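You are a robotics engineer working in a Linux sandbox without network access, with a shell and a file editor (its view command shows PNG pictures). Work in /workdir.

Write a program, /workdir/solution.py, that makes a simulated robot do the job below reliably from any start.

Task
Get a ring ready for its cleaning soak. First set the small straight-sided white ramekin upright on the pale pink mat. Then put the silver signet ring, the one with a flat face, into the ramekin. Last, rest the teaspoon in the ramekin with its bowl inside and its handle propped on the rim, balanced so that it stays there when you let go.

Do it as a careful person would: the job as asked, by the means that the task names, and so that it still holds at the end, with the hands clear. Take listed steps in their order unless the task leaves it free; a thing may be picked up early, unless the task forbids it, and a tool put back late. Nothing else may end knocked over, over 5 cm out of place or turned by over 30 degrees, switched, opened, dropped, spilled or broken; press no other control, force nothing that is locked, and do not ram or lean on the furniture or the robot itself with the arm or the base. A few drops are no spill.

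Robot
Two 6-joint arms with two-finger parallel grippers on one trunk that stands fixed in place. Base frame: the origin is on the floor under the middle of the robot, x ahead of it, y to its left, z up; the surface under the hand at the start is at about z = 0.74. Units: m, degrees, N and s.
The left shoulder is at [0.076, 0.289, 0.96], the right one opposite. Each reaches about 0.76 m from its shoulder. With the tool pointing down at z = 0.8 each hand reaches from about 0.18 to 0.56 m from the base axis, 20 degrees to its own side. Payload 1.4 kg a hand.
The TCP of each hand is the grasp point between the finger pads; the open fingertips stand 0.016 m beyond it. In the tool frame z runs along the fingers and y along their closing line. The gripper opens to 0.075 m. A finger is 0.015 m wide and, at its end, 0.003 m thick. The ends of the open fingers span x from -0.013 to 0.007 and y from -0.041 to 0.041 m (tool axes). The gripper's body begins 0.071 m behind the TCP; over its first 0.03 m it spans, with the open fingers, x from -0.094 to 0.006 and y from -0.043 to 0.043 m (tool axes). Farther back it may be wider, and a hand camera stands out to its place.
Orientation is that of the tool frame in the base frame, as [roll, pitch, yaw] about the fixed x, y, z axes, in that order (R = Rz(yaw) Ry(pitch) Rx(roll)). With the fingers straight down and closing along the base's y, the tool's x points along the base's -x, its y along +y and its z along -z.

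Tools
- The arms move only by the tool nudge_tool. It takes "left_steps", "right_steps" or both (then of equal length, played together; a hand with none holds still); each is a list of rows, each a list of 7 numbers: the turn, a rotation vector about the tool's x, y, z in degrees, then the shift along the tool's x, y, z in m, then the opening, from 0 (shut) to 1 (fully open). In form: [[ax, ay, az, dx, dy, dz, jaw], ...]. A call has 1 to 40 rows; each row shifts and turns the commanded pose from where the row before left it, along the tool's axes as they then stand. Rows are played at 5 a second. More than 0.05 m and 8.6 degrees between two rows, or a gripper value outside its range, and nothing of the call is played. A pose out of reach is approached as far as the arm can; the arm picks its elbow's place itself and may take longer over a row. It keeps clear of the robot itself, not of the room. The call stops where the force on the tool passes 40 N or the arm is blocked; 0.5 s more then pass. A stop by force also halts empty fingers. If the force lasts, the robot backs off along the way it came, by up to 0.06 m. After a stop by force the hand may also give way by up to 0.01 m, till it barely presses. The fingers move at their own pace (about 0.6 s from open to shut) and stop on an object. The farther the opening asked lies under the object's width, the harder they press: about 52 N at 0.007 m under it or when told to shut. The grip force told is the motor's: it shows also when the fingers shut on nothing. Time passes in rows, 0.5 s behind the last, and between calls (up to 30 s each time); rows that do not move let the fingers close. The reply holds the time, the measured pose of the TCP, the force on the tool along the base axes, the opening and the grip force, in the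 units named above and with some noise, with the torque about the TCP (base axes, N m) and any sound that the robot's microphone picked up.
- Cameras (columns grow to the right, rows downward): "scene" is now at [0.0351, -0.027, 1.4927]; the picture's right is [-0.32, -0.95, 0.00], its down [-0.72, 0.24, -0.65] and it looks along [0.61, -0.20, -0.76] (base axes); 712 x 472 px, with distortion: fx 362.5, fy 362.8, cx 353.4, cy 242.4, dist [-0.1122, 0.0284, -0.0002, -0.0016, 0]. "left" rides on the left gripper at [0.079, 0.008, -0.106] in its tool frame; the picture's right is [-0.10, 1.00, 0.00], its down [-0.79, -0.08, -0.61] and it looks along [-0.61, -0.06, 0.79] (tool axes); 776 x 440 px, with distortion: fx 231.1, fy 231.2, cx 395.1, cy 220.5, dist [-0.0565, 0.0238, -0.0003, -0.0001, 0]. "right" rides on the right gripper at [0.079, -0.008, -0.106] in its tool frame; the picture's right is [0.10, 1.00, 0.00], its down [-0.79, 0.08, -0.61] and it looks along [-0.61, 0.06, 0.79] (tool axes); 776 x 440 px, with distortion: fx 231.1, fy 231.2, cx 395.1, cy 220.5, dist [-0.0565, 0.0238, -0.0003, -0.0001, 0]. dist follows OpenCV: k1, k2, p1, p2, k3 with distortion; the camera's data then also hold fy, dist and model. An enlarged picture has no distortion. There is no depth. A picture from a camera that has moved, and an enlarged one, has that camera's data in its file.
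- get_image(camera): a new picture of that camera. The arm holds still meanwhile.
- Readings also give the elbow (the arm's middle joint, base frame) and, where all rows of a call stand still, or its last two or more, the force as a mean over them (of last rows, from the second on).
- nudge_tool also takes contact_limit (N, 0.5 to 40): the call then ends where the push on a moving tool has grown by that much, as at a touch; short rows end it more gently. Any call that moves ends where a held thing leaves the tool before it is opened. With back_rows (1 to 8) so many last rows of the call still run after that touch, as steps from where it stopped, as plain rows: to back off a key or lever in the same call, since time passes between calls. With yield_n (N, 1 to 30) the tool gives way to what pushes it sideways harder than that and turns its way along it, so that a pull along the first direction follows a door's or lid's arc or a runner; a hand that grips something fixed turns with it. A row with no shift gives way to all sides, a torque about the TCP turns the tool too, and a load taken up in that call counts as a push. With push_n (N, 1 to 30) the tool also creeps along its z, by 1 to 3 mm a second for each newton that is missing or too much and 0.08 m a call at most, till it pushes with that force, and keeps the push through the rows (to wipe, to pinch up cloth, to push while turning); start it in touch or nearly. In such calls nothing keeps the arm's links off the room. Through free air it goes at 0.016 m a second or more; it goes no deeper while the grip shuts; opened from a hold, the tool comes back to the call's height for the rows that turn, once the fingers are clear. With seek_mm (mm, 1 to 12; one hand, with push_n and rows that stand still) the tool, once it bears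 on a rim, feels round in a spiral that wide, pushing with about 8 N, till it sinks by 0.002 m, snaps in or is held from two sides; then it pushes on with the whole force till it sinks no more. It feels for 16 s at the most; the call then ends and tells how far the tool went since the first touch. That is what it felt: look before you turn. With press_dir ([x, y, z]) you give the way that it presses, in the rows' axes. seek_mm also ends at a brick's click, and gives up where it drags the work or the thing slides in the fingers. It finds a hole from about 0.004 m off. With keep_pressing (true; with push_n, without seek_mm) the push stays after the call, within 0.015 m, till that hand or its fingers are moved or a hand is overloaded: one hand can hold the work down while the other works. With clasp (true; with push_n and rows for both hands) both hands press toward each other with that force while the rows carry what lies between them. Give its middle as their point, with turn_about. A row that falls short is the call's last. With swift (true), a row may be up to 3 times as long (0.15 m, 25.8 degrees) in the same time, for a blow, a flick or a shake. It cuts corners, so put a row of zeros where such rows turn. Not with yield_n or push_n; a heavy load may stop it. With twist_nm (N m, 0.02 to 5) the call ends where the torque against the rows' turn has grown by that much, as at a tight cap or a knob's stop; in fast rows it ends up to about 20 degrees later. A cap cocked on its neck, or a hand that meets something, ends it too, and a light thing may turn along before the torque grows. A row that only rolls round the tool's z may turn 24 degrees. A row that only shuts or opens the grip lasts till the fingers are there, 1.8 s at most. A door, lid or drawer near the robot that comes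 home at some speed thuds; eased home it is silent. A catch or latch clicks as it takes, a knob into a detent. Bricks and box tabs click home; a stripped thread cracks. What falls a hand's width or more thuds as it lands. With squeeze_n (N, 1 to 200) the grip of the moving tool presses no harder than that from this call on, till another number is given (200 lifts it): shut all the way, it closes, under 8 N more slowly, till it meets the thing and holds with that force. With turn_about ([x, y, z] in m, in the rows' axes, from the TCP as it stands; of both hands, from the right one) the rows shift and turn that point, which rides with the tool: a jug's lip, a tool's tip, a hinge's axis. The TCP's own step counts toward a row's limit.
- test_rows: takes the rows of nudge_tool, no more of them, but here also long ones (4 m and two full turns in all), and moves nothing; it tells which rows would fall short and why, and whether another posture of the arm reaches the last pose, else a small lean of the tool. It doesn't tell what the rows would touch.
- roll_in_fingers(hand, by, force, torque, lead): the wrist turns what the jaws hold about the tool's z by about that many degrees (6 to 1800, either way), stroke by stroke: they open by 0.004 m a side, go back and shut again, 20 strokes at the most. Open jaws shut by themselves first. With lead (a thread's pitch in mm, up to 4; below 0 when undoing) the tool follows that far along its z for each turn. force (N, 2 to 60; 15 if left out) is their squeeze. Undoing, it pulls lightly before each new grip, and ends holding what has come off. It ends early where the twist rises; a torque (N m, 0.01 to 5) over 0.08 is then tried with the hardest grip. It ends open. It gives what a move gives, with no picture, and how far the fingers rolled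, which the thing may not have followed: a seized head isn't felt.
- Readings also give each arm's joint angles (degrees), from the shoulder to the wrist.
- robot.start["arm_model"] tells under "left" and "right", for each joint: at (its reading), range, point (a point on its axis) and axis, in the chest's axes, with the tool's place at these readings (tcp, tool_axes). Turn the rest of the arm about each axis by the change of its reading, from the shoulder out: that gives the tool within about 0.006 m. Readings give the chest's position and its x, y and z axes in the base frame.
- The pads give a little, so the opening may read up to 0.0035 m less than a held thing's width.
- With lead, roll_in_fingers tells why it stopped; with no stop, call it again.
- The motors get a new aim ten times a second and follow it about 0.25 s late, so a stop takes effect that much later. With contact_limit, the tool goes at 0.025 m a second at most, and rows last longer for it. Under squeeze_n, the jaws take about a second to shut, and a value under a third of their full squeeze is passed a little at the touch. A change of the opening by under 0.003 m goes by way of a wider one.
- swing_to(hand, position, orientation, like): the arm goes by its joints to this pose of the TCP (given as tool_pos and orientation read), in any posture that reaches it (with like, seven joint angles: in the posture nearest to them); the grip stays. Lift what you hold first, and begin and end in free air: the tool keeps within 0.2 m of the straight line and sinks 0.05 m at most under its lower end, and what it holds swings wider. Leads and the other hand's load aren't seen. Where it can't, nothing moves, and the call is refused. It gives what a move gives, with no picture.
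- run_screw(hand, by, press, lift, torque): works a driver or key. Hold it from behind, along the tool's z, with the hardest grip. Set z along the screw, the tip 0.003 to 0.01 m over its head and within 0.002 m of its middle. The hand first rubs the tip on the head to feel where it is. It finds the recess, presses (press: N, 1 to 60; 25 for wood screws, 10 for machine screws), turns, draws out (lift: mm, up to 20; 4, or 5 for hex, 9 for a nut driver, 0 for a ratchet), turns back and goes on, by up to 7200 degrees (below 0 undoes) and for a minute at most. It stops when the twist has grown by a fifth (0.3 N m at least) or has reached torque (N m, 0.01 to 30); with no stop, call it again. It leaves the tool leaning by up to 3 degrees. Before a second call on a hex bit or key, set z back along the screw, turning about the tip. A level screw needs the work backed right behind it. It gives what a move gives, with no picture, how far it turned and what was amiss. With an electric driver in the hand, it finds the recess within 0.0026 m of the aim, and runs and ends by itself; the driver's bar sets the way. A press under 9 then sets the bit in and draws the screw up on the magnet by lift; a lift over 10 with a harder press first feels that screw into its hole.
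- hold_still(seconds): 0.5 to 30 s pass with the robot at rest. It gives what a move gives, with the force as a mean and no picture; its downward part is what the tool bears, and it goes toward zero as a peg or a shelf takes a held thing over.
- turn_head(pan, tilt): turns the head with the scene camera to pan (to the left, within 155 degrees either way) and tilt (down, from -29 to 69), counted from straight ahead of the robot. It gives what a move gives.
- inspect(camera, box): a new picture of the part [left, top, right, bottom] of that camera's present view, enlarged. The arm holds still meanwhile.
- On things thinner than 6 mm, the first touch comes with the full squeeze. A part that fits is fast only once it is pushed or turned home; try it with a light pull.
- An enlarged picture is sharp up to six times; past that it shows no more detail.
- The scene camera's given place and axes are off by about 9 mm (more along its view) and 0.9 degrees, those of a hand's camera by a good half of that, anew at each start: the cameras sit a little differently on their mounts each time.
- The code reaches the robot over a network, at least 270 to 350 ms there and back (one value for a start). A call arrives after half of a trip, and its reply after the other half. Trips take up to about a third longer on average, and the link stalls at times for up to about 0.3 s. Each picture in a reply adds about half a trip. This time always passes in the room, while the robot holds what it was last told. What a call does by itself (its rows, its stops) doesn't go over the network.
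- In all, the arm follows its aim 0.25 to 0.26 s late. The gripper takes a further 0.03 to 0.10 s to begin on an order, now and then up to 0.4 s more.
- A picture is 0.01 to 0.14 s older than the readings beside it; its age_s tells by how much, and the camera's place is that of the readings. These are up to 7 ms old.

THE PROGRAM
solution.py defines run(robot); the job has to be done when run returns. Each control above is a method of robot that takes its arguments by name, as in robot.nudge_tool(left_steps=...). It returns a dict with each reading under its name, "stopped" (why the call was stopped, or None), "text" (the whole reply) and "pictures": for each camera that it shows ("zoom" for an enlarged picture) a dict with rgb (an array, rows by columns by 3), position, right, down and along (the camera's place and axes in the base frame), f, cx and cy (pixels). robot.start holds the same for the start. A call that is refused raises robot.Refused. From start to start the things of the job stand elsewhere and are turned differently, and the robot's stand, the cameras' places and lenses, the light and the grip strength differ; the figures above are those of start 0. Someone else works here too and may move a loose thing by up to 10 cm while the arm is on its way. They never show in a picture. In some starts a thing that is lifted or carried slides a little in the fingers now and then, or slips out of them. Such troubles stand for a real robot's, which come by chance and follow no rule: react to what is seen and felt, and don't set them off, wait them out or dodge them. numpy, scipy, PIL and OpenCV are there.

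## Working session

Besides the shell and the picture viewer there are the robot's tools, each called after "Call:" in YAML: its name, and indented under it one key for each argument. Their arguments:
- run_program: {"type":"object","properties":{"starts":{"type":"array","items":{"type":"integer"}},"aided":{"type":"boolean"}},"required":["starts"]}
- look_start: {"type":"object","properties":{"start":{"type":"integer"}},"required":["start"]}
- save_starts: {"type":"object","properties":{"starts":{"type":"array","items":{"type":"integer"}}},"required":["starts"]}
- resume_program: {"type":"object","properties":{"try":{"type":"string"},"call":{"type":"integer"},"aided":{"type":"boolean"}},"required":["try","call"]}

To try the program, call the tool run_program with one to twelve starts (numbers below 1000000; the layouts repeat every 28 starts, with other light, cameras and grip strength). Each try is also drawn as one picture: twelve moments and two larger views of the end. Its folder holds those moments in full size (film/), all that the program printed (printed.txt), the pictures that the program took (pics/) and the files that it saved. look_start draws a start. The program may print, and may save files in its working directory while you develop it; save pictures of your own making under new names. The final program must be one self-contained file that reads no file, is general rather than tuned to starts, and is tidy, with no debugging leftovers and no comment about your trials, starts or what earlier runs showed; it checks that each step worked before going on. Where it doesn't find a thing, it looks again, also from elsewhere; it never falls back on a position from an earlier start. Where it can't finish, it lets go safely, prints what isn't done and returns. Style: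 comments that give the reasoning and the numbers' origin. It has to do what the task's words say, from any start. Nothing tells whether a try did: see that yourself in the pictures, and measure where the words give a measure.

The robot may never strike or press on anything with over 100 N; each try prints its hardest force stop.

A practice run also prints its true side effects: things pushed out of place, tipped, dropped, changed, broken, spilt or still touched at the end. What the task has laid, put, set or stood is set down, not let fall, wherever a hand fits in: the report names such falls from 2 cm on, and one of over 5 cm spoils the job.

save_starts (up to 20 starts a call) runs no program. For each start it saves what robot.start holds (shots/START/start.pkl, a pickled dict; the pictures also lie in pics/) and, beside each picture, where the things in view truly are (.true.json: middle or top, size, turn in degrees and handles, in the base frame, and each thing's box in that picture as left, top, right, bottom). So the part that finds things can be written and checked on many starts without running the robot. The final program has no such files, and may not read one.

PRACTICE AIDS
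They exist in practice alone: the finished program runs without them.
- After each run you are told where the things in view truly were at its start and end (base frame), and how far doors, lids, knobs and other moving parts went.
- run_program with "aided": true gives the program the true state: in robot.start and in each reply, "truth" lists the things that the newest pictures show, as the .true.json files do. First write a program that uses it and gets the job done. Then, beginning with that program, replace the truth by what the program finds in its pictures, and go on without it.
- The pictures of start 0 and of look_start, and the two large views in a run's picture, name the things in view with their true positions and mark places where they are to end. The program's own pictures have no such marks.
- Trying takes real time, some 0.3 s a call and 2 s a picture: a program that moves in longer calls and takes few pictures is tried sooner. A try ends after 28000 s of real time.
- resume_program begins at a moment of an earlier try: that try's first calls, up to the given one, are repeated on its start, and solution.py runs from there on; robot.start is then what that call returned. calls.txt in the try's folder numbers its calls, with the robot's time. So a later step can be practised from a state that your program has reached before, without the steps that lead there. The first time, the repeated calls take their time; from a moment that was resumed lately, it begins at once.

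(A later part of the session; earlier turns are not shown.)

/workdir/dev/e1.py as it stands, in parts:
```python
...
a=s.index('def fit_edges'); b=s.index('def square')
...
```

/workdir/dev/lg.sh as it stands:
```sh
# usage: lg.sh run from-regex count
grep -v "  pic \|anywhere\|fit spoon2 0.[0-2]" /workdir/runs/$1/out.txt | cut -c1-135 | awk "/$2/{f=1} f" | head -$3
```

Call:
run_program:
  starts: [3,2,17,23,20,8]
  aided: true

```text
start 3: the program ran to its end; ended at 276 s after 166 calls; force stops 0; side effects: none; picture: runs/021_start3/film.png
truly, at the start (base frame, m): bead dish middle [0.343, 0.054, 0.763], turned -61.0 degrees; pink bead mat middle [0.388, -0.248, 0.742], turned 89.0 degrees; silver signet ring middle [0.385, 0.119, 0.748], turned -108.0 degrees; bead spoon middle [0.591, 0.106, 0.747], turned -15.0 degrees; long ruler middle [0.32, 0.118, 0.745], turned 95.0 degrees; blue bead mat middle [0.358, 0.118, 0.742], turned 89.0 degrees; spring bead stopper middle [0.417, 0.2, 0.749], turned 90.0 degrees; short ruler middle [0.3, -0.235, 0.745], turned 88.0 degrees; spring bead stopper middle [0.417, 0.26, 0.749], turned 90.0 degrees; silver loop earring middle [0.403, -0.406, 1.122], turned 90.0 degrees; silver disc earring middle [0.369, -0.459, 1.134], turned 90.0 degrees; purple bracelet middle [0.63, 0.345, 0.852], turned 90.0 degrees; far bead box lid middle [0.679, -0.06, 0.778], turned to -0.0 degrees (shut 0.0, open 115.0); wire script pendant middle [0.366, -0.481, 1.108], turned 90.0 degrees; far bead box middle [0.679, -0.059, 0.758], turned 90.0 degrees; bracelet arm middle [0.63, 0.32, 0.81], turned 90.0 degrees
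truly, at the end (base frame, m): bead dish middle [0.387, -0.226, 0.761], turned -102.0 degrees; pink bead mat middle [0.388, -0.248, 0.742], turned 89.0 degrees; silver signet ring middle [0.386, -0.23, 0.756], turned 131.0 degrees; bead spoon middle [0.423, -0.217, 0.778], turned -165.0 degrees; short ruler middle [0.3, -0.235, 0.745], turned 88.0 degrees; silver loop earring middle [0.403, -0.406, 1.122], turned 90.0 degrees; silver disc earring middle [0.369, -0.459, 1.134], turned 90.0 degrees; wire script pendant middle [0.366, -0.481, 1.108], turned 90.0 degrees; beaded tassel earring middle [0.342, -0.511, 0.832], turned 90.0 degrees; branch earring stand middle [0.332, -0.486, 0.966], turned 90.0 degrees; spring bead stopper middle [0.417, 0.26, 0.749], turned 90.0 degrees; measuring jug middle [0.46, 0.59, 0.812], turned 30.0 degrees; long ruler middle [0.321, 0.118, 0.745], turned 95.0 degrees; rear top drawer middle [0.377, -0.349, 0.609], slid to 0.0 (shut 0.0, open 0.305); spring bead stopper middle [0.417, 0.2, 0.749], turned 90.0 degrees; blue bead mat middle [0.358, 0.118, 0.742], turned 89.0 degrees
truly, parts that move: far bead box lid turns from 0 (shut) to 115 (open) degrees: -0 at the start, -0 to -0 on the way, -0 at the end; rear top drawer slides from 0 (shut) to 305 (open) mm: 0 at the start, 0 to 0 on the way, 0 at the end
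Looking again, as the ring is not in the fingers.
Looking again, as the right arm stopped (stopped in row 5 (right hand): the held thing left the tool; the commanded pose is now the measured one).
Looking again, as the left arm stopped (stopped in row 12 (left hand): the held thing left the tool; the commanded pose is now the measured one).
Done: the ramekin is on the pink mat, with the ring in it and the spoon propped on its rim.

start 2: the program ran to its end; ended at 238 s after 139 calls; force stops 0; side effects: none; picture: runs/021_start2/film.png
truly, at the start (base frame, m): bead dish middle [0.427, -0.029, 0.761], turned 173.0 degrees; pink bead mat middle [0.388, -0.248, 0.742], turned 89.0 degrees; silver signet ring middle [0.438, 0.044, 0.748], turned -180.0 degrees; bead spoon middle [0.645, 0.119, 0.747], turned -123.0 degrees; long ruler middle [0.32, 0.118, 0.745], turned 95.0 degrees; blue bead mat middle [0.358, 0.118, 0.742], turned 89.0 degrees; short ruler middle [0.3, -0.235, 0.745], turned 88.0 degrees; spring bead stopper middle [0.417, 0.2, 0.749], turned 90.0 degrees; spring bead stopper middle [0.417, 0.26, 0.749], turned 90.0 degrees; silver disc earring middle [0.369, -0.459, 1.134], turned 90.0 degrees; wire script pendant middle [0.366, -0.481, 1.108], turned 90.0 degrees; beaded tassel earring middle [0.342, -0.511, 0.832], turned 90.0 degrees; branch earring stand middle [0.332, -0.486, 0.966], turned 90.0 degrees; far bead box lid middle [0.679, -0.06, 0.778], turned to -0.0 degrees (shut 0.0, open 115.0); rear top drawer middle [0.377, -0.349, 0.609], slid to 0.0 (shut 0.0, open 0.305); silver link middle [0.602, -0.456, 1.078], turned to -0.1 degrees (shut 0.0, open 75.0)
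truly, at the end (base frame, m): bead dish middle [0.389, -0.226, 0.761], turned 155.0 degrees; pink bead mat middle [0.388, -0.248, 0.742], turned 89.0 degrees; silver signet ring middle [0.389, -0.227, 0.756], turned 150.0 degrees; bead spoon middle [0.425, -0.218, 0.779], turned -163.0 degrees; short ruler middle [0.3, -0.236, 0.745], turned 88.0 degrees; silver loop earring middle [0.403, -0.406, 1.122], turned 90.0 degrees; silver disc earring middle [0.369, -0.459, 1.134], turned 90.0 degrees; wire script pendant middle [0.366, -0.481, 1.108], turned 90.0 degrees; beaded tassel earring middle [0.342, -0.511, 0.832], turned 90.0 degrees; branch earring stand middle [0.332, -0.486, 0.966], turned 90.0 degrees; spring bead stopper middle [0.417, 0.26, 0.749], turned 90.0 degrees; measuring jug middle [0.46, 0.59, 0.812], turned 30.0 degrees; long ruler middle [0.32, 0.118, 0.745], turned 95.0 degrees; spring bead stopper middle [0.417, 0.2, 0.749], turned 90.0 degrees; rear top drawer middle [0.377, -0.349, 0.609], slid to 0.0 (shut 0.0, open 0.305); blue bead mat middle [0.358, 0.118, 0.742], turned 89.0 degrees
truly, parts that move: far bead box lid turns from 0 (shut) to 115 (open) degrees: -0 at the start, -0 to -0 on the way, -0 at the end; rear top drawer slides from 0 (shut) to 305 (open) mm: 0 at the start, 0 to 0 on the way, 0 at the end; silver link turns from 0 (shut) to 75 (open) degrees: -0.1 at the start, -0.1 to -0.1 on the way, -0.1 at the end; red link turns from 0 (shut) to 75 (open) degrees: 0 at the start, 0 to 0 on the way, 0 at the end; red link turns from 0 (shut) to 75 (open) degrees: 0 at the start, 0 to 0 on the way, 0 at the end; near bead box lid turns from 0 (shut) to 115 (open) degrees: -0 at the start, -0 to -0 on the way, -0 at the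 end; rear middle drawer slides from 0 (shut) to 305 (open) mm: 0 at the start, 0 to 0 on the way, 0 at the end; silver link turns from 0 (shut) to 75 (open) degrees: -0.1 at the start, -0.1 to -0.1 on the way, -0.1 at the end
Looking again, as the spoon is not in the fingers.
Looking again, as the spoon is not in the fingers.
Done: the ramekin is on the pink mat, with the ring in it and the spoon propped on its rim.

start 17: the program ran to its end; ended at 342 s after 196 calls; force stops 0; side effects: none; picture: runs/021_start17/film.png
truly, at the start (base frame, m): bead dish middle [0.412, -0.034, 0.761], turned -164.0 degrees; pink bead mat middle [0.388, -0.298, 0.742], turned 88.0 degrees; silver signet ring middle [0.374, 0.078, 0.748], turned 101.0 degrees; bead spoon middle [0.662, 0.095, 0.747], turned -171.0 degrees; long ruler middle [0.32, 0.068, 0.745], turned 95.0 degrees; blue bead mat middle [0.358, 0.068, 0.742], turned 89.0 degrees; spring bead stopper middle [0.417, 0.15, 0.749], turned 90.0 degrees; short ruler middle [0.3, -0.286, 0.745], turned 88.0 degrees; silver loop earring middle [0.403, -0.457, 1.122], turned 90.0 degrees; spring bead stopper middle [0.417, 0.21, 0.749], turned 90.0 degrees; silver disc earring middle [0.369, -0.509, 1.134], turned 90.0 degrees; wire script pendant middle [0.366, -0.531, 1.108], turned 90.0 degrees; beaded tassel earring middle [0.341, -0.561, 0.832], turned 90.0 degrees
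truly, at the end (base frame, m): bead dish middle [0.428, -0.257, 0.761], turned 168.0 degrees; pink bead mat middle [0.388, -0.298, 0.742], turned 89.0 degrees; silver signet ring middle [0.421, -0.259, 0.756], turned 56.0 degrees; bead spoon middle [0.465, -0.26, 0.778], turned 180.0 degrees; short ruler middle [0.3, -0.286, 0.745], turned 88.0 degrees; silver loop earring middle [0.403, -0.457, 1.122], turned 90.0 degrees; wire script pendant middle [0.366, -0.531, 1.108], turned 90.0 degrees; beaded tassel earring middle [0.341, -0.561, 0.832], turned 90.0 degrees; branch earring stand middle [0.332, -0.537, 0.966], turned 90.0 degrees; measuring jug middle [0.46, 0.54, 0.812], turned 30.0 degrees; ultrasonic cleaner plug middle [0.232, 0.78, 0.835], turned 90.0 degrees; spring bead stopper middle [0.417, 0.21, 0.749], turned 90.0 degrees; long ruler middle [0.32, 0.069, 0.745], turned 95.0 degrees; blue bead mat middle [0.358, 0.068, 0.742], turned 89.0 degrees; rear top drawer middle [0.376, -0.399, 0.609], slid to 0.0 (shut 0.0, open 0.305); spring bead stopper middle [0.417, 0.15, 0.749], turned 90.0 degrees
truly, parts that move: rear top drawer slides from 0 (shut) to 305 (open) mm: 0 at the start, 0 to 0 on the way, 0 at the end; far bead box lid turns from 0 (shut) to 115 (open) degrees: -0 at the start, -0 to -0 on the way, -0 at the end; near bead box lid turns from 0 (shut) to 115 (open) degrees: -0 at the start, -0 to -0 on the way, -0 at the end; silver link turns from 0 (shut) to 75 (open) degrees: -0.1 at the start, -0.1 to -0.1 on the way, -0.1 at the end; silver link turns from 0 (shut) to 75 (open) degrees: 0 at the start, 0 to 0 on the way, 0 at the end
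Looking again, as the left arm stopped (stopped in row 10 (left hand): the held thing left the tool; the commanded pose is now the measured one).
Looking again, as the ramekin is not where it was.
Looking again, as the ramekin is not where it was.
Looking again, as the right arm stopped (stopped in row 16 (right hand): the held thing left the tool; the commanded pose is now the measured one).
Done: the ramekin is on the pink mat, with the ring in it and the spoon propped on its rim.

start 23: the program ran to its end; ended at 185 s after 112 calls; force stops 0; side effects: none; picture: runs/021_start23/film.png
truly, at the start (base frame, m): bead dish middle [0.432, -0.08, 0.761], turned 90.0 degrees; pink bead mat middle [0.438, -0.298, 0.742], turned 88.0 degrees; silver signet ring middle [0.504, -0.027, 0.748], turned -46.0 degrees; bead spoon middle [0.581, 0.221, 0.747], turned -83.0 degrees; long ruler middle [0.37, 0.068, 0.745], turned 95.0 degrees; short ruler middle [0.35, -0.286, 0.745], turned 88.0 degrees; blue bead mat middle [0.408, 0.068, 0.742], turned 89.0 degrees; spring bead stopper middle [0.467, 0.15, 0.749], turned 90.0 degrees; spring bead stopper middle [0.467, 0.21, 0.749], turned 90.0 degrees; silver loop earring middle [0.453, -0.457, 1.122], turned 90.0 degrees; silver disc earring middle [0.419, -0.509, 1.134], turned 90.0 degrees; wire script pendant middle [0.416, -0.531, 1.108], turned 90.0 degrees; beaded tassel earring middle [0.391, -0.561, 0.832], turned 90.0 degrees; branch earring stand middle [0.382, -0.537, 0.966], turned 90.0 degrees; rear top drawer middle [0.426, -0.399, 0.609], slid to 0.0 (shut 0.0, open 0.305); purple bracelet middle [0.68, 0.295, 0.852], turned 90.0 degrees
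truly, at the end (base frame, m): bead dish middle [0.451, -0.259, 0.761], turned 71.0 degrees; pink bead mat middle [0.438, -0.298, 0.742], turned 88.0 degrees; silver signet ring middle [0.445, -0.259, 0.756], turned -89.0 degrees; bead spoon middle [0.489, -0.262, 0.778], turned 179.0 degrees; short ruler middle [0.35, -0.286, 0.745], turned 88.0 degrees; silver loop earring middle [0.453, -0.457, 1.122], turned 90.0 degrees; silver disc earring middle [0.419, -0.509, 1.134], turned 90.0 degrees; wire script pendant middle [0.416, -0.531, 1.108], turned 90.0 degrees; branch earring stand middle [0.382, -0.537, 0.966], turned 90.0 degrees; beaded tassel earring middle [0.391, -0.561, 0.832], turned 90.0 degrees; measuring jug middle [0.51, 0.54, 0.812], turned 30.0 degrees; ultrasonic cleaner plug middle [0.282, 0.78, 0.835], turned 90.0 degrees
truly, parts that move: rear top drawer slides from 0 (shut) to 305 (open) mm: 0 at the start, 0 to 0 on the way, 0 at the end; silver link turns from 0 (shut) to 75 (open) degrees: 0 at the start, 0 to 0 on the way, 0 at the end
Looking again, as the ring is not where it was.
Done: the ramekin is on the pink mat, with the ring in it and the spoon propped on its rim.

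start 20: the program ran to its end; ended at 403 s after 342 calls; force stops 0; side effects: mat pink was pushed out of place; branch stand was pushed out of place; picture: runs/021_start20/film.png
truly, at the start (base frame, m): bead dish middle [0.393, 0.029, 0.761], turned 108.0 degrees; pink bead mat middle [0.388, -0.198, 0.742], turned 88.0 degrees; silver signet ring middle [0.401, 0.119, 0.748], turned -66.0 degrees; bead spoon middle [0.612, 0.219, 0.747], turned 135.0 degrees; long ruler middle [0.32, 0.168, 0.745], turned 95.0 degrees; blue bead mat middle [0.358, 0.168, 0.742], turned 89.0 degrees; short ruler middle [0.3, -0.186, 0.745], turned 88.0 degrees; spring bead stopper middle [0.417, 0.25, 0.749], turned 90.0 degrees; spring bead stopper middle [0.417, 0.31, 0.749], turned 90.0 degrees; silver loop earring middle [0.403, -0.357, 1.122], turned 90.0 degrees; silver disc earring middle [0.369, -0.409, 1.134], turned 90.0 degrees; wire script pendant middle [0.366, -0.431, 1.108], turned 90.0 degrees; beaded tassel earring middle [0.341, -0.461, 0.832], turned 90.0 degrees; purple bracelet middle [0.63, 0.395, 0.852], turned 90.0 degrees; branch earring stand middle [0.332, -0.437, 0.966], turned 90.0 degrees; rear top drawer middle [0.376, -0.299, 0.609], slid to 0.0 (shut 0.0, open 0.305)
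truly, at the end (base frame, m): bead dish middle [0.356, -0.329, 0.761], turned 65.0 degrees; pink bead mat middle [0.359, -0.349, 0.742], turned 79.0 degrees; silver signet ring middle [0.351, -0.326, 0.756], turned -124.0 degrees; bead spoon middle [0.612, 0.219, 0.747], turned 135.0 degrees; short ruler middle [0.275, -0.321, 0.745], turned 78.0 degrees; silver loop earring middle [0.345, -0.451, 1.122], turned 109.0 degrees; spring bead stopper middle [0.417, 0.31, 0.749], turned 90.0 degrees; long ruler middle [0.32, 0.168, 0.745], turned 95.0 degrees; beaded tassel earring middle [0.32, -0.569, 0.832], turned 109.0 degrees; branch earring stand middle [0.303, -0.549, 0.966], turned 109.0 degrees; spring bead stopper middle [0.417, 0.25, 0.749], turned 90.0 degrees; blue bead mat middle [0.358, 0.168, 0.742], turned 89.0 degrees; rear top drawer middle [0.376, -0.299, 0.609], slid to 0.0 (shut 0.0, open 0.305); measuring jug middle [0.46, 0.64, 0.812], turned 30.0 degrees; square shouldered easel middle [0.433, -0.599, 1.0], turned 72.0 degrees
truly, parts that move: rear top drawer slides from 0 (shut) to 305 (open) mm: 0 at the start, 0 to 0 on the way, 0 at the end; red link turns from 0 (shut) to 75 (open) degrees: 0 at the start, 0 to 0 on the way, 0 at the end; red link turns from 0 (shut) to 75 (open) degrees: 0 at the start, 0 to 0 on the way, 0 at the end; red link turns from 0 (shut) to 75 (open) degrees: 0 at the start, 0 to 0.2 on the way, 0.2 at the end; silver link turns from 0 (shut) to 75 (open) degrees: 0 at the start, 0 to 0 on the way, 0 at the end; silver link turns from 0 (shut) to 75 (open) degrees: -0 at the start, -0 to -0 on the way, -0 at the end; silver link turns from 0 (shut) to 75 (open) degrees: -0.1 at the start, -0.1 to -0.1 on the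 way, -0.1 at the end; silver link turns from 0 (shut) to 75 (open) degrees: 0 at the start, 0 to 0 on the way, 0 at the end
Looking again, as the spoon is not where it was.
Looking again, as the spoon is not where it was.
Looking again, as the spoon is not where it was.
Looking again, as the spoon is not where it was.
Looking again, as the spoon is not where it was.
Looking again, as the spoon is not where it was.
Looking again, as the spoon is not where it was.
Looking again, as the spoon is not where it was.
CRASH Traceback (most recent call last):
  File "/workdir/dev/spy.py", line 82, in run
    try: run0(R())
         ~~~~^^^^^
  File "solution.py", line 1166, in run
    if job.next_step():
       ~~~~~~~~~~~~~^^
  File "/workdir/dev/spy.py", line 35, in g
    if before: before(*a, **k)
               ~~~~~~^^^^^^^^^
  File "/workdir/dev/spy.py", line 80, in count
    if S['rounds'] > G.get('_ROUNDS', 99): raise RuntimeError('round limit of the trial')
                                           ^^^^^^^^^^^^^^^^^^^^^^^^^^^^^^^^^^^^^^^^^^^^^^
RuntimeError: round limit of the trial

start 8: the program ran to its end; ended at 166 s after 97 calls; force stops 0; side effects: none; picture: runs/021_start8/film.png
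truly, at the start (base frame, m): bead dish middle [0.341, 0.13, 0.763], turned -70.0 degrees; pink bead mat middle [0.388, -0.198, 0.742], turned 88.0 degrees; silver signet ring middle [0.376, 0.075, 0.748], turned 91.0 degrees; bead spoon middle [0.556, 0.164, 0.747], turned -118.0 degrees; spring bead stopper middle [0.417, 0.25, 0.749], turned 90.0 degrees; spring bead stopper middle [0.417, 0.31, 0.749], turned 90.0 degrees; long ruler middle [0.32, 0.168, 0.745], turned 95.0 degrees; blue bead mat middle [0.358, 0.168, 0.742], turned 89.0 degrees; short ruler middle [0.3, -0.186, 0.745], turned 88.0 degrees; purple bracelet middle [0.63, 0.395, 0.852], turned 90.0 degrees; silver loop earring middle [0.403, -0.357, 1.122], turned 90.0 degrees; bracelet arm middle [0.63, 0.37, 0.81], turned 90.0 degrees; silver disc earring middle [0.369, -0.409, 1.134], turned 90.0 degrees; teal jar cap middle [0.6, 0.55, 0.809], turned 90.0 degrees; measuring jug middle [0.46, 0.64, 0.812], turned 30.0 degrees; teal bead jar middle [0.6, 0.55, 0.776], turned 90.0 degrees
truly, at the end (base frame, m): bead dish middle [0.388, -0.18, 0.761], turned -84.0 degrees; pink bead mat middle [0.388, -0.198, 0.742], turned 88.0 degrees; silver signet ring middle [0.386, -0.183, 0.756], turned 60.0 degrees; bead spoon middle [0.427, -0.172, 0.779], turned -164.0 degrees; short ruler middle [0.3, -0.186, 0.745], turned 88.0 degrees; silver loop earring middle [0.403, -0.357, 1.122], turned 90.0 degrees; wire script pendant middle [0.366, -0.431, 1.108], turned 90.0 degrees; silver disc earring middle [0.369, -0.409, 1.134], turned 90.0 degrees; beaded tassel earring middle [0.341, -0.461, 0.832], turned 90.0 degrees; branch earring stand middle [0.332, -0.437, 0.966], turned 90.0 degrees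; long ruler middle [0.32, 0.168, 0.745], turned 95.0 degrees; spring bead stopper middle [0.417, 0.31, 0.749], turned 90.0 degrees; spring bead stopper middle [0.417, 0.25, 0.749], turned 90.0 degrees; red link middle [0.41, -0.541, 1.14], turned to 0.0 degrees (shut 0.0, open 75.0); blue bead mat middle [0.358, 0.168, 0.742], turned 89.0 degrees; red link middle [0.435, -0.525, 1.134], turned to 0.0 degrees (shut 0.0, open 75.0)
truly, parts that move: rear top drawer slides from 0 (shut) to 305 (open) mm: 0 at the start, 0 to 0 on the way, 0 at the end; red link turns from 0 (shut) to 75 (open) degrees: 0 at the start, 0 to 0 on the way, 0 at the end; red link turns from 0 (shut) to 75 (open) degrees: 0 at the start, 0 to 0 on the way, 0 at the end
Done: the ramekin is on the pink mat, with the ring in it and the spoon propped on its rim.
```

```bash
cd /workdir; bash dev/lg.sh 021_start20 "TRANSFER spoon" 400 | grep -v "BENCH\|fit ramekin\|fit ring" | head -60; grep -n "anywhere spoon\|TRANSFER spoon" runs/021_start20/out.txt | cut -c1-150 | head -40
```

```text
   92 c68 TRANSFER spoon (361.1 -323.9 756.0 | -173 19 0)
   92 c68   ROUTE spoon ('right', 'hold', '(50.0 0.0 1.0 | 180 10 0)', 'goal', '(467.4 -353.5 744.0 | 100 0 0)')
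   96 c69   move right (315.8 -329.9 917.8 | 7 -4 -0) err (1.2 -0.0 -2.2 | 0 0 -0) F [-5.0, 1.0, -2.8] w 0.0747
   98 c70   move right (313.7 -331.3 831.5 | 7 -9 -0) err (-0.9 -1.5 -2.7 | 0 -0 -0) F [-5.0, 0.8, 1.1] w 0.0747
   98 c71   locate right 166 shift [12.5 -5.3  3. ] skew [-1.9  1.9 -2.7]
   98 c71   SETBACK in confirm the spoon is not where it was
  100 c72   move right (313.8 -333.1 915.8 | 7 -5 0) err (-2.6 -0.9 -4.2 | 0 -1 0) F [0.0, -0.1, -2.3] w 0.0747
  102 c73   move right (176.6 -257.8 955.0 | 20 0 0) err (-1.0 -0.4 0.0 | -0 0 0) F [2.2, -2.2, -0.8] w 0.0199
  116 c91   move right (415.7 -339.7 917.5 | -6 -0 -0) err (-1.4 -0.7 -2.5 | 0 -0 -0) F [-8.2, 2.0, -2.2] w 0.0751
  117 c92   move right (417.3 -338.4 877.8 | -6 -0 -0) err (0.2 0.5 -2.2 | 0 -0 -0) F [-1.1, -0.1, 1.8] w 0.0751
  117 c93   locate right 89 shift [11.3 -3.8  0.8] skew [-1.4  2.3 -2.7]
  119 c94   move right (413.9 -335.5 917.3 | -6 -0 -0) err (-1.7 1.5 -2.7 | 0 -0 -0) F [1.0, 0.1, -3.8] w 0.0751
  122 c95   move right (178.5 -256.5 955.4 | 20 0 0) err (1.0 0.8 0.4 | -0 0 0) F [4.0, -2.0, 2.6] w 0.0196
  122 c96   fit spoon2 0.45 (364.2 -322.9 756.0 | -172 19 0)
  122 c96   fit spoon2 0.31 (374.9 -332.9 788.0 | -39 -22 0)
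  122 c96 TRANSFER spoon (364.2 -322.9 756.0 | -172 19 0)
  122 c96   ROUTE spoon ('right', 'hold', '(66.0 0.0 1.0 | 180 10 0)', 'goal', '(468.2 -353.3 744.0 | 80 0 0)')
  126 c97   move right (303.4 -332.0 918.5 | 8 -4 -0) err (0.7 -0.5 -1.5 | 0 0 -0) F [-6.0, 1.7, -1.6] w 0.0748
  127 c98   move right (304.2 -331.7 838.8 | 8 -9 -0) err (1.5 -0.2 -0.6 | 0 0 -0) F [-0.1, -0.4, 2.6] w 0.0748
  127 c99   locate right 179 shift [12.3 -5.2  2.6] skew [-1.8  1.9 -2.7]
  127 c99   SETBACK in confirm the spoon is not where it was
  130 c100   move right (305.2 -331.9 917.7 | 8 -5 0) err (-0.5 0.8 -2.3 | 0 -0 0) F [5.1, -1.1, -0.5] w 0.0748
  131 c101   move right (177.2 -258.0 954.8 | 20 0 0) err (-0.4 -0.7 -0.2 | -0 0 0) F [3.9, -0.6, 3.3] w 0.0201
  146 c119   move right (416.5 -337.6 918.1 | -6 -0 -0) err (-1.5 1.0 -1.9 | 0 -0 -0) F [-9.2, 2.4, -2.4] w 0.0747
  147 c120   move right (419.3 -337.9 877.6 | -6 0 0) err (1.4 0.8 -2.4 | -0 0 0) F [1.4, 0.7, 1.5] w 0.0747
  147 c121   locate right 99 shift [11.3 -3.6  0.4] skew [-1.3  2.2 -2.7]
  149 c122   move right (417.0 -336.4 917.2 | -6 -1 -0) err (-0.9 0.0 -2.8 | 0 -1 -0) F [-5.6, 1.5, -3.0] w 0.0747
  152 c123   move right (177.4 -258.7 954.5 | 20 0 0) err (-0.2 -1.3 -0.5 | -0 0 0) F [2.0, 2.3, 1.7] w 0.0207
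  152 c124   fit spoon2 0.45 (362.8 -324.4 756.0 | -170 19 0)
  152 c124   fit spoon2 0.33 (372.5 -320.0 788.0 | -47 -22 0)
  152 c124 TRANSFER spoon (362.8 -324.4 756.0 | -170 19 0)
  152 c124   ROUTE spoon ('right', 'hold', '(50.0 0.0 1.0 | 180 10 0)', 'goal', '(467.8 -353.3 744.0 | 100 0 0)')
  152 c124   ROUTE spoon ('right', 'hold', '(0.0 0.0 4.1 | 135 20 0)', 'goal', '(283.0 -318.0 756.0 | -170 19 0)')
  152 c124 DRAG False
  156 c125   move right (316.3 -333.3 917.6 | 10 -4 0) err (-0.2 -0.7 -2.4 | 0 0 0) F [-4.4, 1.2, -1.5] w 0.075
  158 c126   move right (315.3 -333.2 830.5 | 10 -9 0) err (-1.2 -0.6 -3.7 | 0 -0 0) F [-4.1, -0.9, 1.5] w 0.075
  158 c127   locate right 170 shift [12.6 -5.4  2.7] skew [-1.8  1.9 -2.7]
  158 c127   SETBACK in confirm the spoon is not where it was
  160 c128   move right (315.9 -335.5 917.0 | 10 -5 0) err (-1.1 -1.1 -3.0 | -0 -0 0) F [0.1, -0.8, -3.3] w 0.075
  162 c129   move right (177.3 -257.5 952.2 | 20 0 0) err (-0.2 -0.2 -2.8 | 0 0 0) F [1.9, -1.0, 1.2] w 0.0205
  176 c147   move right (416.6 -340.4 919.2 | -6 -0 -0) err (-0.9 -1.8 -0.8 | 0 -0 -0) F [-8.2, 1.1, -2.1] w 0.075
  177 c148   move right (418.8 -337.6 879.6 | -6 -0 0) err (1.3 1.0 -0.4 | 0 -0 0) F [0.5, -0.3, 0.8] w 0.075
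  177 c149   locate right 90 shift [11.5 -5.3  0.4] skew [-1.4  2.2 -2.9]
  179 c150   move right (417.6 -338.4 918.2 | -6 -0 -0) err (0.3 -0.6 -1.8 | -0 -0 -0) F [5.9, -0.2, 0.4] w 0.075
  182 c151   move right (176.3 -256.4 955.2 | 20 0 0) err (-1.3 0.9 0.2 | 0 0 0) F [2.4, -1.7, 2.5] w 0.0198
  182 c152   fit spoon2 0.44 (357.4 -321.1 756.0 | -173 19 0)
  182 c152   fit spoon2 0.30 (370.6 -330.2 788.0 | -39 -22 0)
  182 c152 TRANSFER spoon (357.4 -321.1 756.0 | -173 19 0)
  182 c152   ROUTE spoon ('right', 'hold', '(82.0 0.0 1.0 | 180 10 0)', 'goal', '(468.1 -353.0 744.0 | 80 0 0)')
  182 c152   ROUTE spoon ('right', 'hold', '(0.0 0.0 4.1 | 135 20 0)', 'goal', '(277.5 -315.4 756.0 | -173 19 0)')
  182 c152 DRAG False
  186 c153   move right (279.8 -331.5 917.7 | 8 -4 0) err (-1.0 -0.7 -2.3 | 0 0 0) F [-5.4, 2.4, -2.5] w 0.0751
  188 c154   move right (281.7 -331.3 842.5 | 7 -9 -0) err (0.9 -0.5 -2.1 | -0 0 -0) F [-0.5, -0.9, 3.3] w 0.0751
  188 c155   locate right 195 shift [12.5 -5.6  2.4] skew [-1.8  1.9 -2.7]
  188 c155   SETBACK in confirm the spoon is not where it was
  190 c156   move right (282.3 -331.1 916.8 | 8 -5 0) err (-0.7 0.3 -3.2 | 0 -1 0) F [0.6, 1.9, -2.5] w 0.0751
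  192 c157   move right (177.2 -258.5 955.1 | 20 0 0) err (-0.3 -1.1 0.1 | -0 0 0) F [1.9, -2.1, 0.7] w 0.0202
  206 c175   move right (416.7 -338.2 917.9 | -6 -0 -0) err (-1.2 0.1 -2.1 | 0 -0 -0) F [-7.3, 1.3, -1.9] w 0.0749
  208 c176   move right (418.2 -338.0 875.9 | -6 -0 0) err (0.3 0.4 -4.1 | -0 -0 0) F [4.7, -0.6, 1.3] w 0.0749
  208 c177   locate right 96 shift [11.2 -3.5  0.2] skew [-1.3  2.2 -2.7]
130:   92 c68 TRANSFER spoon (361.1 -323.9 756.0 | -173 19 0)
186:  122 c96 TRANSFER spoon (364.2 -322.9 756.0 | -172 19 0)
242:  152 c124 TRANSFER spoon (362.8 -324.4 756.0 | -170 19 0)
300:  182 c152 TRANSFER spoon (357.4 -321.1 756.0 | -173 19 0)
358:  212 c180 TRANSFER spoon (364.4 -323.9 756.0 | -171 19 0)
416:  243 c208 TRANSFER spoon (363.5 -324.3 756.0 | -170 19 0)
474:  273 c236 TRANSFER spoon (365.6 -324.8 756.0 | -170 19 0)
532:  303 c264 TRANSFER spoon (361.2 -321.0 756.0 | -173 19 0)
```

View /workdir/runs/021_start20/film.png

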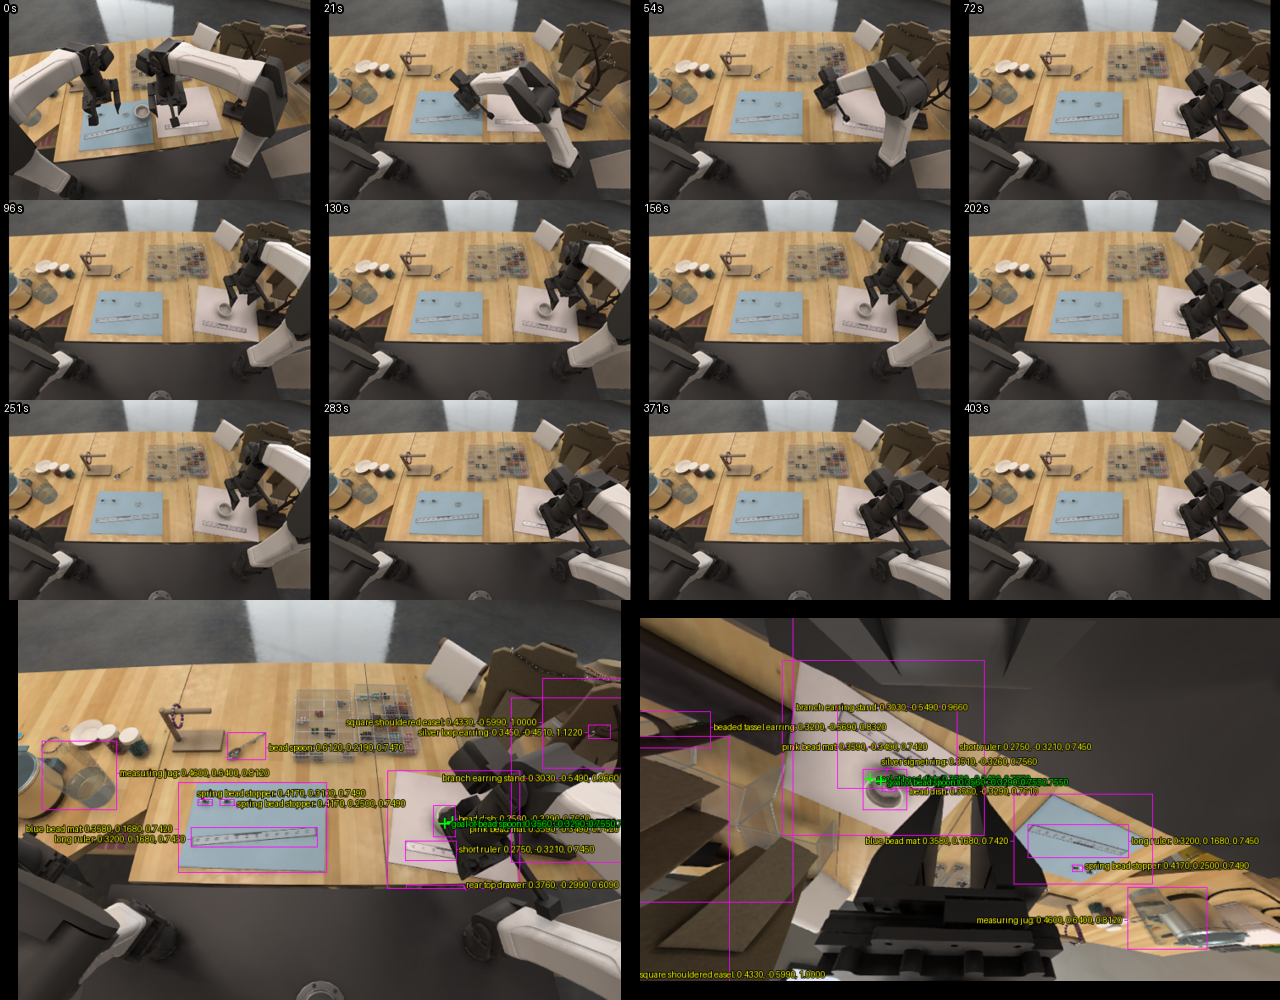

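```bash
cd /workdir; sed -n '/TRANSFER ring/,/TRANSFER spoon/p' runs/021_start20/out.txt | grep -v "anywhere" | cut -c1-160 | head -62; ls runs/021_start20/film
```

```text
  333 c293 TRANSFER ring (409.7 112.4 744.0 | 0 0 0)
  333 c293   ROUTE ring ('right', 'hold', '(2.4 2.4 2.1 | 45 20 0)', 'goal', '(367.5 -333.1 752.0 | 300 0 0)')
  338 c294   move right (309.3 -9.5 917.1 | 45 10 0) err (2.8 0.2 -2.9 | -0 0 0) F [-3.4, -4.6, -0.3] w 0.0749
  341 c295   move right (412.8 115.0 798.3 | 45 20 -0) err (0.7 0.3 -3.7 | 0 0 -0) F [-8.5, -9.0, -0.5] w 0.0749
  341 c296   pic 190 right 
  341 c296   locate right 122 shift [ 18.4 -16.   -4.8] skew [-2.8  1.1 -3.2]
  341 c296   fit ring 0.74 (415.7 111.9 744.0 | 0 0 0)
  343 c297   grip 0.042 -> 0.042 (417.5 108.4 796.8 | 45 19 -1)
  344 c298   move right (417.1 114.1 764.1 | 45 20 0) err (-1.0 -0.2 -2.9 | 0 -0 0) F [0.7, 0.3, 2.3] w 0.042
  344 c299   pic 191 right 
  344 c299   fit ring 0.70 (414.7 112.9 744.0 | 0 0 0)
  346 c300   move right (416.7 113.7 748.6 | 45 20 -0) err (-0.4 -1.6 -3.4 | -0 -0 -0) F [-0.2, -0.1, 1.6] w 0.042
  349 c303   settled err (-0.9 -1.7 1.9 | -0 -1 -0)
  351 c305   touched (416.1 113.7 747.4 | 45 19 -0) err (-1.0 -1.6 1.4 | -0 -1 -0) F [-4.4, -6.8, 5.2]
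  353 c306       TRUE ring (0.4, 0.121, 0.748) -66.0 1
  353 c306   grip 0 -> 0.0265 (417.9 118.7 747.3 | 45 19 -0)
  353 c306   PATH bend 0.0 z 21 22 22 22 22 23 23 23 23 24 24 24 24 25 25 25 25 26 26 26 26 55 55 55 56 56 56
  359 c307       TRUE ring (0.355, -0.323, 0.8) -125.0 1
  359 c307   move right (371.7 -333.2 798.2 | -15 20 0) err (1.0 0.8 -1.9 | -0 -0 0) F [3.0, 1.5, -1.4] w 0.0265
  359 c308   pic 192 right 
  359 c308   locate right 61 shift [12.8 -5.1 -1.5] skew [-0.3  2.7 -3.1]
  359 c308   fit ramekin 0.70 (369.2 -334.6 744.0 | 0 0 0)
  362 c309       TRUE ring (0.352, -0.326, 0.773) -125.0 1
  362 c309   move right (369.4 -334.7 772.4 | -15 20 -0) err (-1.0 0.2 0.3 | 0 -0 -0) F [1.0, 0.4, 1.9] w 0.0265
  362 c309   settled err (-1.0 0.2 18.3 | 0 -0 -0)
  363 c310       TRUE ring (0.352, -0.326, 0.756) -125.0 1
  364 c311       TRUE ring (0.352, -0.326, 0.756) -125.0 0
  364 c311   grip 0.0335 -> 0.0337 (369.4 -337.3 755.3 | -15 20 -0)
  366 c312       TRUE ring (0.351, -0.326, 0.756) -124.0 0
  366 c312   move right (367.3 -336.4 816.1 | -15 19 -0) err (-2.1 0.9 -2.9 | 0 -0 -0) F [-0.1, -1.1, -4.4] w 0.0337
  366 c312 STEP False 2
  368 c313   move right (367.2 -336.4 918.3 | -15 9 -0) err (-0.1 -0.1 -1.7 | -0 -0 0) F [-3.0, 0.6, -2.4] w 0.0337
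  370 c314   move right (176.7 -255.5 956.8 | 20 0 0) err (-0.8 1.8 1.8 | -0 0 0) F [3.9, -0.8, 2.5] w 0.0199
  370 c315   pic 193 scene 
  370 c315 BENCH 324 (371.8 161.8 744.0 | 89 0 0) (369.6 -354.6 744.0 | 79 0 0)
  370 c316   pic 194 scene zoom
  370 c317   pic 195 scene zoom
  370 c318   pic 196 scene zoom
  370 c319   pic 197 scene zoom
  370 c320   pic 198 scene zoom
  370 c321   pic 199 scene zoom
  370 c322   pic 200 scene zoom
  370 c323   pic 201 scene zoom
  370 c324   pic 202 scene zoom
  370 c325   pic 203 scene zoom
  370 c326   pic 204 scene zoom
  370 c327   pic 205 scene zoom
  370 c328   pic 206 scene zoom
  370 c329   pic 207 scene zoom
  370 c330   pic 208 scene zoom
  370 c331   pic 209 scene zoom
  385 c332   move right (416.0 -339.2 917.5 | -6 -0 -0) err (-1.1 -0.8 -2.5 | 0 -0 -0) F [-8.7, 0.7, -2.9] w 0.0749
  386 c333   move right (418.5 -337.4 877.0 | -6 -0 -0) err (1.3 1.0 -3.0 | 0 -0 -0) F [0.8, 0.0, 1.8] w 0.0749
  386 c334   pic 210 right 
  386 c334   locate right 87 shift [12.9 -5.4  1.4] skew [-1.3  2.9 -2.8]
  388 c335   move right (417.1 -337.5 915.1 | -6 -1 -0) err (-1.1 0.3 -4.9 | 0 -1 -0) F [0.2, 0.9, -4.3] w 0.0749
  390 c336   move right (176.5 -255.5 955.2 | 20 1 0) err (-1.1 1.8 0.2 | -0 1 0) F [-0.9, 1.4, 0.2] w 0.02
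  390 c336   fit ramekin 0.74 (368.6 -333.6 744.0 | 0 0 0)
  390 c337   pic 211 scene zoom
  390 c337   fit spoon2 0.29 (376.0 -325.8 756.0 | -46 19 0)
  390 c337   fit spoon2 0.33 (370.8 -326.6 788.0 | -46 -22 0)
  390 c337   fit ring 0.31 (360.1 -327.1 752.0 | 0 0 0)
00_0s.png
01_21s.png
02_54s.png
03_72s.png
04_96s.png
05_130s.png
06_156s.png
07_202s.png
08_251s.png
09_283s.png
10_371s.png
11_403s.png
```

```bash
cd /workdir; sed -n '1,129p' runs/021_start20/out.txt | grep -v "anywhere\|pic.*zoom" | cut -c1-170 | head -100
```

```text
    0 c0       TRUE ramekin (0.393, 0.029, 0.761) 108.0 0
    0 c0       TRUE ring (0.401, 0.119, 0.748) -66.0 0
    0 c0       TRUE spoon (0.612, 0.219, 0.747) 135.0 0
    4 c1   move left (120.7 408.3 957.2 | 60 1 0) err (-1.9 0.2 2.2 | -0 1 0) F [3.0, 0.1, 0.8] w 0.0205
    7 c2   move right (177.9 -257.5 955.6 | 20 0 -0) err (0.3 -0.1 0.6 | -0 0 -0) F [3.1, 2.9, 3.0] w 0.0201
    8 c4   pic 0 scene 
    8 c4 BENCH 366 (371.4 163.2 744.0 | 89 0 0) (398.8 -201.8 744.0 | 88 0 0)
    8 c4   locate left 317 shift [15.  -1.  -0.9] skew [ 0.8 -0.8  5. ]
    8 c4   locate right 329 shift [ 16.4 -10.7  -3.3] skew [-2.8 -0.7 -2.8]
    8 c5   fit ramekin 0.80 (404.2 24.0 744.0 | 0 0 0)
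    8 c5 TRANSFER ramekin (404.2 24.0 744.0 | 0 0 0)
    8 c5   ROUTE ramekin ('right', 'hold', '(-23.3 23.3 14.0 | 45 20 0)', 'goal', '(398.8 -181.8 744.0 | 345 0 0)')
   13 c6   move right (303.5 -34.5 918.7 | 45 10 0) err (-0.9 1.1 -1.3 | 0 0 0) F [-3.1, -5.7, -1.9] w 0.0748
   15 c7   move right (380.8 45.3 826.8 | 45 20 -0) err (-0.1 -2.0 -2.2 | 0 -0 -0) F [-5.9, -8.1, -0.6] w 0.0748
   15 c8   pic 2 right 
   15 c8   locate right 190 shift [ 13.2 -12.3  -5. ] skew [-2.4  0.  -3.2]
   15 c8   fit ramekin 0.67 (403.2 24.0 744.0 | 0 0 0)
   17 c9   grip 0.03 -> 0.0303 (377.2 47.6 825.6 | 45 19 -0)
   19 c10   move right (380.5 48.1 791.6 | 45 20 0) err (0.6 0.8 -2.4 | -0 0 0) F [-0.4, 0.7, 2.6] w 0.0303
   19 c11   pic 3 right 
   19 c11   fit ramekin 0.73 (401.7 24.0 744.0 | 0 0 0)
   21 c12   move right (377.1 47.8 756.6 | 45 20 0) err (-1.3 0.5 -1.4 | 0 -0 0) F [-0.6, -0.6, 1.5] w 0.0303
   23 c13       TRUE ramekin (0.392, 0.028, 0.762) 105.0 1
   23 c13   grip 0 -> 0.0065 (376.9 47.9 755.8 | 45 20 0)
   23 c13   PATH bend 0.0 z 32 32 32 32 32 33 33 33 33 33 33 34 34 34 34
   27 c14       TRUE ramekin (0.4, -0.152, 0.767) 90.0 11
   27 c14   move right (389.9 -133.4 781.9 | 32 23 3) err (7.6 19.8 3.9 | 2 3 3) F [0.6, 3.9, -0.9] w 0.005
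   27 c15   pic 4 right 
   27 c15   locate right 167 shift [  9.4 -10.3  -3.2] skew [-1.7  1.4 -3. ]
   29 c16       TRUE ramekin (0.403, -0.15, 0.762) 89.0 8
   29 c16   move right (394.1 -129.2 776.3 | 31 25 3) err (11.8 24.1 12.3 | 1 5 3) F [-1.6, 2.3, 7.0] w 0.0046
   31 c18       TRUE ramekin (0.402, -0.15, 0.763) 90.0 9
   32 c19       TRUE ramekin (0.4, -0.158, 0.763) 90.0 10
   32 c19   settled err (7.6 15.0 18.8 | 2 8 3)
   33 c20       TRUE ramekin (0.4, -0.158, 0.763) 90.0 9
   33 c20   touched (390.3 -138.0 775.8 | 32 28 3) err (8.0 15.3 17.8 | 2 8 3) F [-1.7, 3.6, 8.7]
   34 c21       TRUE ramekin (0.398, -0.156, 0.759) 94.0 3
   34 c21   grip 0.03 -> 0.03 (378.0 -155.6 762.9 | 30 25 2)
   36 c22       TRUE ramekin (0.398, -0.156, 0.757) 95.0 0
   36 c22   move right (375.5 -154.8 815.5 | 31 24 2) err (-2.5 0.8 -3.5 | 0 -0 0) F [-2.2, -0.9, -3.0] w 0.03
   36 c22 STEP False 3
   38 c23   move right (374.3 -156.1 917.7 | 31 12 1) err (-1.2 -1.3 -2.3 | 0 -0 -0) F [-6.4, -4.5, -2.8] w 0.03
   41 c24   move right (177.6 -257.1 954.8 | 20 0 -0) err (0.0 0.3 -0.2 | -0 0 -0) F [1.5, 1.7, 1.8] w 0.0199
   41 c25   pic 5 scene 
   41 c25 BENCH 321 (371.8 161.6 744.0 | 89 0 0) (370.2 -354.9 744.0 | 79 0 0)
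   41 c26   fit ramekin 0.76 (408.5 -162.3 740.0 | 0 0 0)
   41 c26 TRANSFER ramekin (408.5 -162.3 740.0 | 0 0 0)
   41 c26   ROUTE ramekin ('right', 'hold', '(-16.5 28.6 14.0 | 30 20 0)', 'goal', '(370.2 -334.9 744.0 | 330 0 0)')
   46 c27   move right (380.8 -136.7 918.8 | 30 10 0) err (-1.2 2.1 -1.2 | 0 0 0) F [-5.2, -3.5, -2.1] w 0.0749
   48 c28   move right (393.3 -132.5 824.7 | 30 20 0) err (1.3 1.2 -0.3 | 0 0 0) F [0.3, 1.0, 2.7] w 0.0749
   48 c29   pic 7 right 
   48 c29   locate right 182 shift [ 10.8 -11.2  -2.4] skew [-1.9  1.2 -3.1]
   48 c29   fit ramekin 0.64 (408.0 -162.3 740.0 | 0 0 0)
   50 c30   grip 0.03 -> 0.0304 (392.7 -134.2 822.9 | 30 20 0)
   51 c31   move right (391.3 -132.6 788.7 | 30 20 0) err (-0.2 1.2 -1.3 | 0 -0 0) F [-1.5, -1.1, 2.4] w 0.0304
   51 c32   pic 8 right 
   51 c32   fit ramekin 0.74 (406.5 -160.6 740.0 | 0 0 0)
   54 c33   move right (389.5 -132.1 752.1 | 30 20 0) err (-0.5 -0.2 -1.9 | 0 -0 0) F [-0.8, -0.1, 1.8] w 0.0304
   55 c34       TRUE ramekin (0.399, -0.156, 0.758) 94.0 0
   55 c34   grip 0 -> 0.0063 (390.6 -131.3 752.4 | 30 20 -0)
   55 c34   PATH bend 0.04 z 28 29 29 30 30 31 31 32 32 33 33 34 34
   58 c35       TRUE ramekin (0.358, -0.327, 0.778) 65.0 1
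   58 c35   move right (365.3 -300.8 774.0 | 0 19 0) err (-4.9 1.0 -4.0 | 0 -1 0) F [-3.3, 0.5, -3.3] w 0.0063
   58 c36       TRUE ramekin (0.358, -0.327, 0.778) 65.0 2
   58 c36   pic 9 right 
   58 c36   locate right 69 shift [ 9.2 -6.2 -0.3] skew [-0.8  2.1 -3.2]
   60 c37       TRUE ramekin (0.356, -0.328, 0.764) 65.0 1
   60 c37   move right (365.4 -301.1 760.9 | -0 19 0) err (-4.9 0.7 -3.1 | -0 -1 0) F [0.1, 0.4, 0.0] w 0.0063
   61 c38       TRUE ramekin (0.356, -0.329, 0.762) 65.0 1
   62 c39       TRUE ramekin (0.356, -0.329, 0.763) 65.0 2
   63 c40       TRUE ramekin (0.357, -0.329, 0.763) 65.0 3
   63 c40   settled err (-4.0 -0.2 1.6 | -0 -3 -0)
   64 c41   touched (366.4 -302.2 759.3 | -0 17 -0) err (-3.8 -0.3 1.3 | -0 -3 -0) F [-6.7, 0.8, 8.9]
   66 c42       TRUE ramekin (0.356, -0.329, 0.761) 65.0 0
   66 c42   grip 0.03 -> 0.0302 (378.1 -302.4 757.1 | -0 19 -0)
   68 c43   move right (377.1 -301.3 815.5 | -0 18 -0) err (-0.9 1.1 -3.5 | 0 -0 0) F [-0.9, 0.3, -2.3] w 0.0302
   68 c43 STEP False 3
   69 c44   move right (375.6 -300.6 918.5 | 0 9 -0) err (-1.5 0.7 -1.5 | 0 0 -0) F [-3.9, 0.0, -1.1] w 0.0302
   72 c45   move right (175.9 -257.9 954.0 | 20 1 0) err (-1.6 -0.6 -1.0 | -0 1 0) F [3.9, -0.2, 3.1] w 0.0203
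   72 c46   pic 10 scene 
   72 c46 BENCH 328 (371.5 161.8 744.0 | 89 0 0) (369.3 -354.7 744.0 | 79 0 0)
   86 c63   move right (416.3 -341.0 916.4 | -6 -0 -0) err (-1.5 -0.7 -3.6 | 0 -0 -0) F [-8.3, 1.6, -2.6] w 0.0748
   87 c64   move right (420.2 -340.0 878.1 | -6 0 0) err (0.3 0.4 -1.9 | 0 0 0) F [2.3, -0.6, 1.3] w 0.0748
   87 c65   pic 27 right 
   87 c65   locate right 95 shift [10.3 -4.   1.6] skew [-1.5  2.3 -2.8]
   89 c66   move right (417.2 -338.8 917.1 | -6 -0 0) err (-0.8 -0.3 -2.9 | 0 -0 -0) F [-0.1, 0.4, -2.9] w 0.0748
   92 c67   move right (177.2 -257.8 954.2 | 20 0 0) err (-0.3 -0.5 -0.8 | -0 0 0) F [3.5, -1.3, 2.3] w 0.0193
   92 c67   fit ramekin 0.73 (367.4 -333.5 744.0 | 0 0 0)
   92 c68   fit spoon2 0.43 (361.1 -323.9 756.0 | -173 19 0)
   92 c68   fit spoon2 0.33 (372.4 -318.8 788.0 | -48 -22 0)
   92 c68   fit ring 0.33 (358.9 -323.5 752.0 | 0 0 0)
```

```bash
cd /workdir; python3 - <<'E'
import cv2,numpy as np
ims=[cv2.imread(f'runs/021_start20/im/{n:03d}.jpg') for n in (3,4,9)]
cv2.imwrite('v/a.jpg',np.hstack([im[:,130:660] for im in ims]))
E
for r in runs/01[2468]* runs/021*; do echo -n "$r: "; awk '/TRANSFER ramekin/{f=1} f&&/ROUTE/{h=$7" "$8" "$11} f&&/PATH/{p=1;next} p&&/TRUE ramekin/{t=$0} p&&/  move/{print h, substr(t,index(t,"(")), "| hand z",$7, "err",$13,$14,$15, "w",$NF; exit}' $r/out.txt; echo; done | grep -v '^$' | cut -c1-170
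```

```text
runs/012_start15: 
runs/014_start0: 
runs/014_start26: 
runs/014_start6: 
runs/014_start9: 
runs/016_start21: '(23.3 -23.3 45 (0.436, -0.227, 0.778) -62.0 3 | hand z 773.0 err (-3.5 -2.4 -5.0 w 0.0067
runs/016_start24: '(-23.3 23.3 45 (0.388, -0.18, 0.783) -14.0 1 | hand z 774.8 err (-3.5 -1.1 -3.2 w 0.0067
runs/016_start3: '(23.3 -23.3 45 (0.388, -0.226, 0.762) -102.0 1 | hand z 776.6 err (-0.2 2.9 -1.4 w 0.0041
runs/016_start5: '(-16.5 28.6 30 (0.434, -0.263, 0.779) 179.0 1 | hand z 773.8 err (-4.4 -0.3 -4.2 w 0.0067
runs/016_start6: '(31.9 8.5 -75 (0.391, 0.079, 0.779) -159.0 1 | hand z 773.3 err (-5.0 4.3 -4.7 w 0.006
runs/016_start9: '(16.5 -28.6 30 (0.384, -0.229, 0.779) 12.0 1 | hand z 774.8 err (-4.1 -0.0 -3.2 w 0.006
runs/018_start24: '(-23.3 23.3 45 (0.386, -0.176, 0.782) -15.0 1 | hand z 774.3 err (-3.5 -0.8 -3.7 w 0.0069
runs/018_start3: '(23.3 -23.3 45 (0.386, -0.226, 0.781) -103.0 3 | hand z 774.0 err (-4.3 -0.5 -4.0 w 0.0065
runs/018_start5: '(16.5 -28.6 30 (0.435, -0.266, 0.778) 167.0 1 | hand z 773.6 err (-4.8 -1.0 -4.4 w 0.0063
runs/018_start6: '(33.0 -0.0 90 (0.391, 0.071, 0.778) 108.0 3 | hand z 771.6 err (-3.1 -5.0 -6.4 w 0.006
runs/021_start17: '(16.5 -28.6 30 (0.423, -0.255, 0.781) 169.0 1 | hand z 775.6 err (-3.6 -0.4 -2.4 w 0.0065
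runs/021_start2: '(-23.3 23.3 45 (0.386, -0.226, 0.781) 155.0 1 | hand z 774.7 err (-4.7 -1.1 -3.3 w 0.0063
runs/021_start20: '(-23.3 23.3 45 (0.4, -0.152, 0.767) 90.0 11 | hand z 781.9 err (7.6 19.8 3.9 w 0.005
runs/021_start23: '(-16.5 28.6 30 (0.444, -0.255, 0.781) 72.0 1 | hand z 774.8 err (-4.6 0.1 -3.2 w 0.0068
runs/021_start3: '(23.3 -23.3 45 (0.387, -0.225, 0.763) -103.0 2 | hand z 774.3 err (-3.5 -0.3 -3.7 w 0.0037
runs/021_start8: '(23.3 -23.3 45 (0.392, -0.172, 0.783) -83.0 1 | hand z 774.9 err (-1.9 -1.1 -3.1 w 0.0065
```

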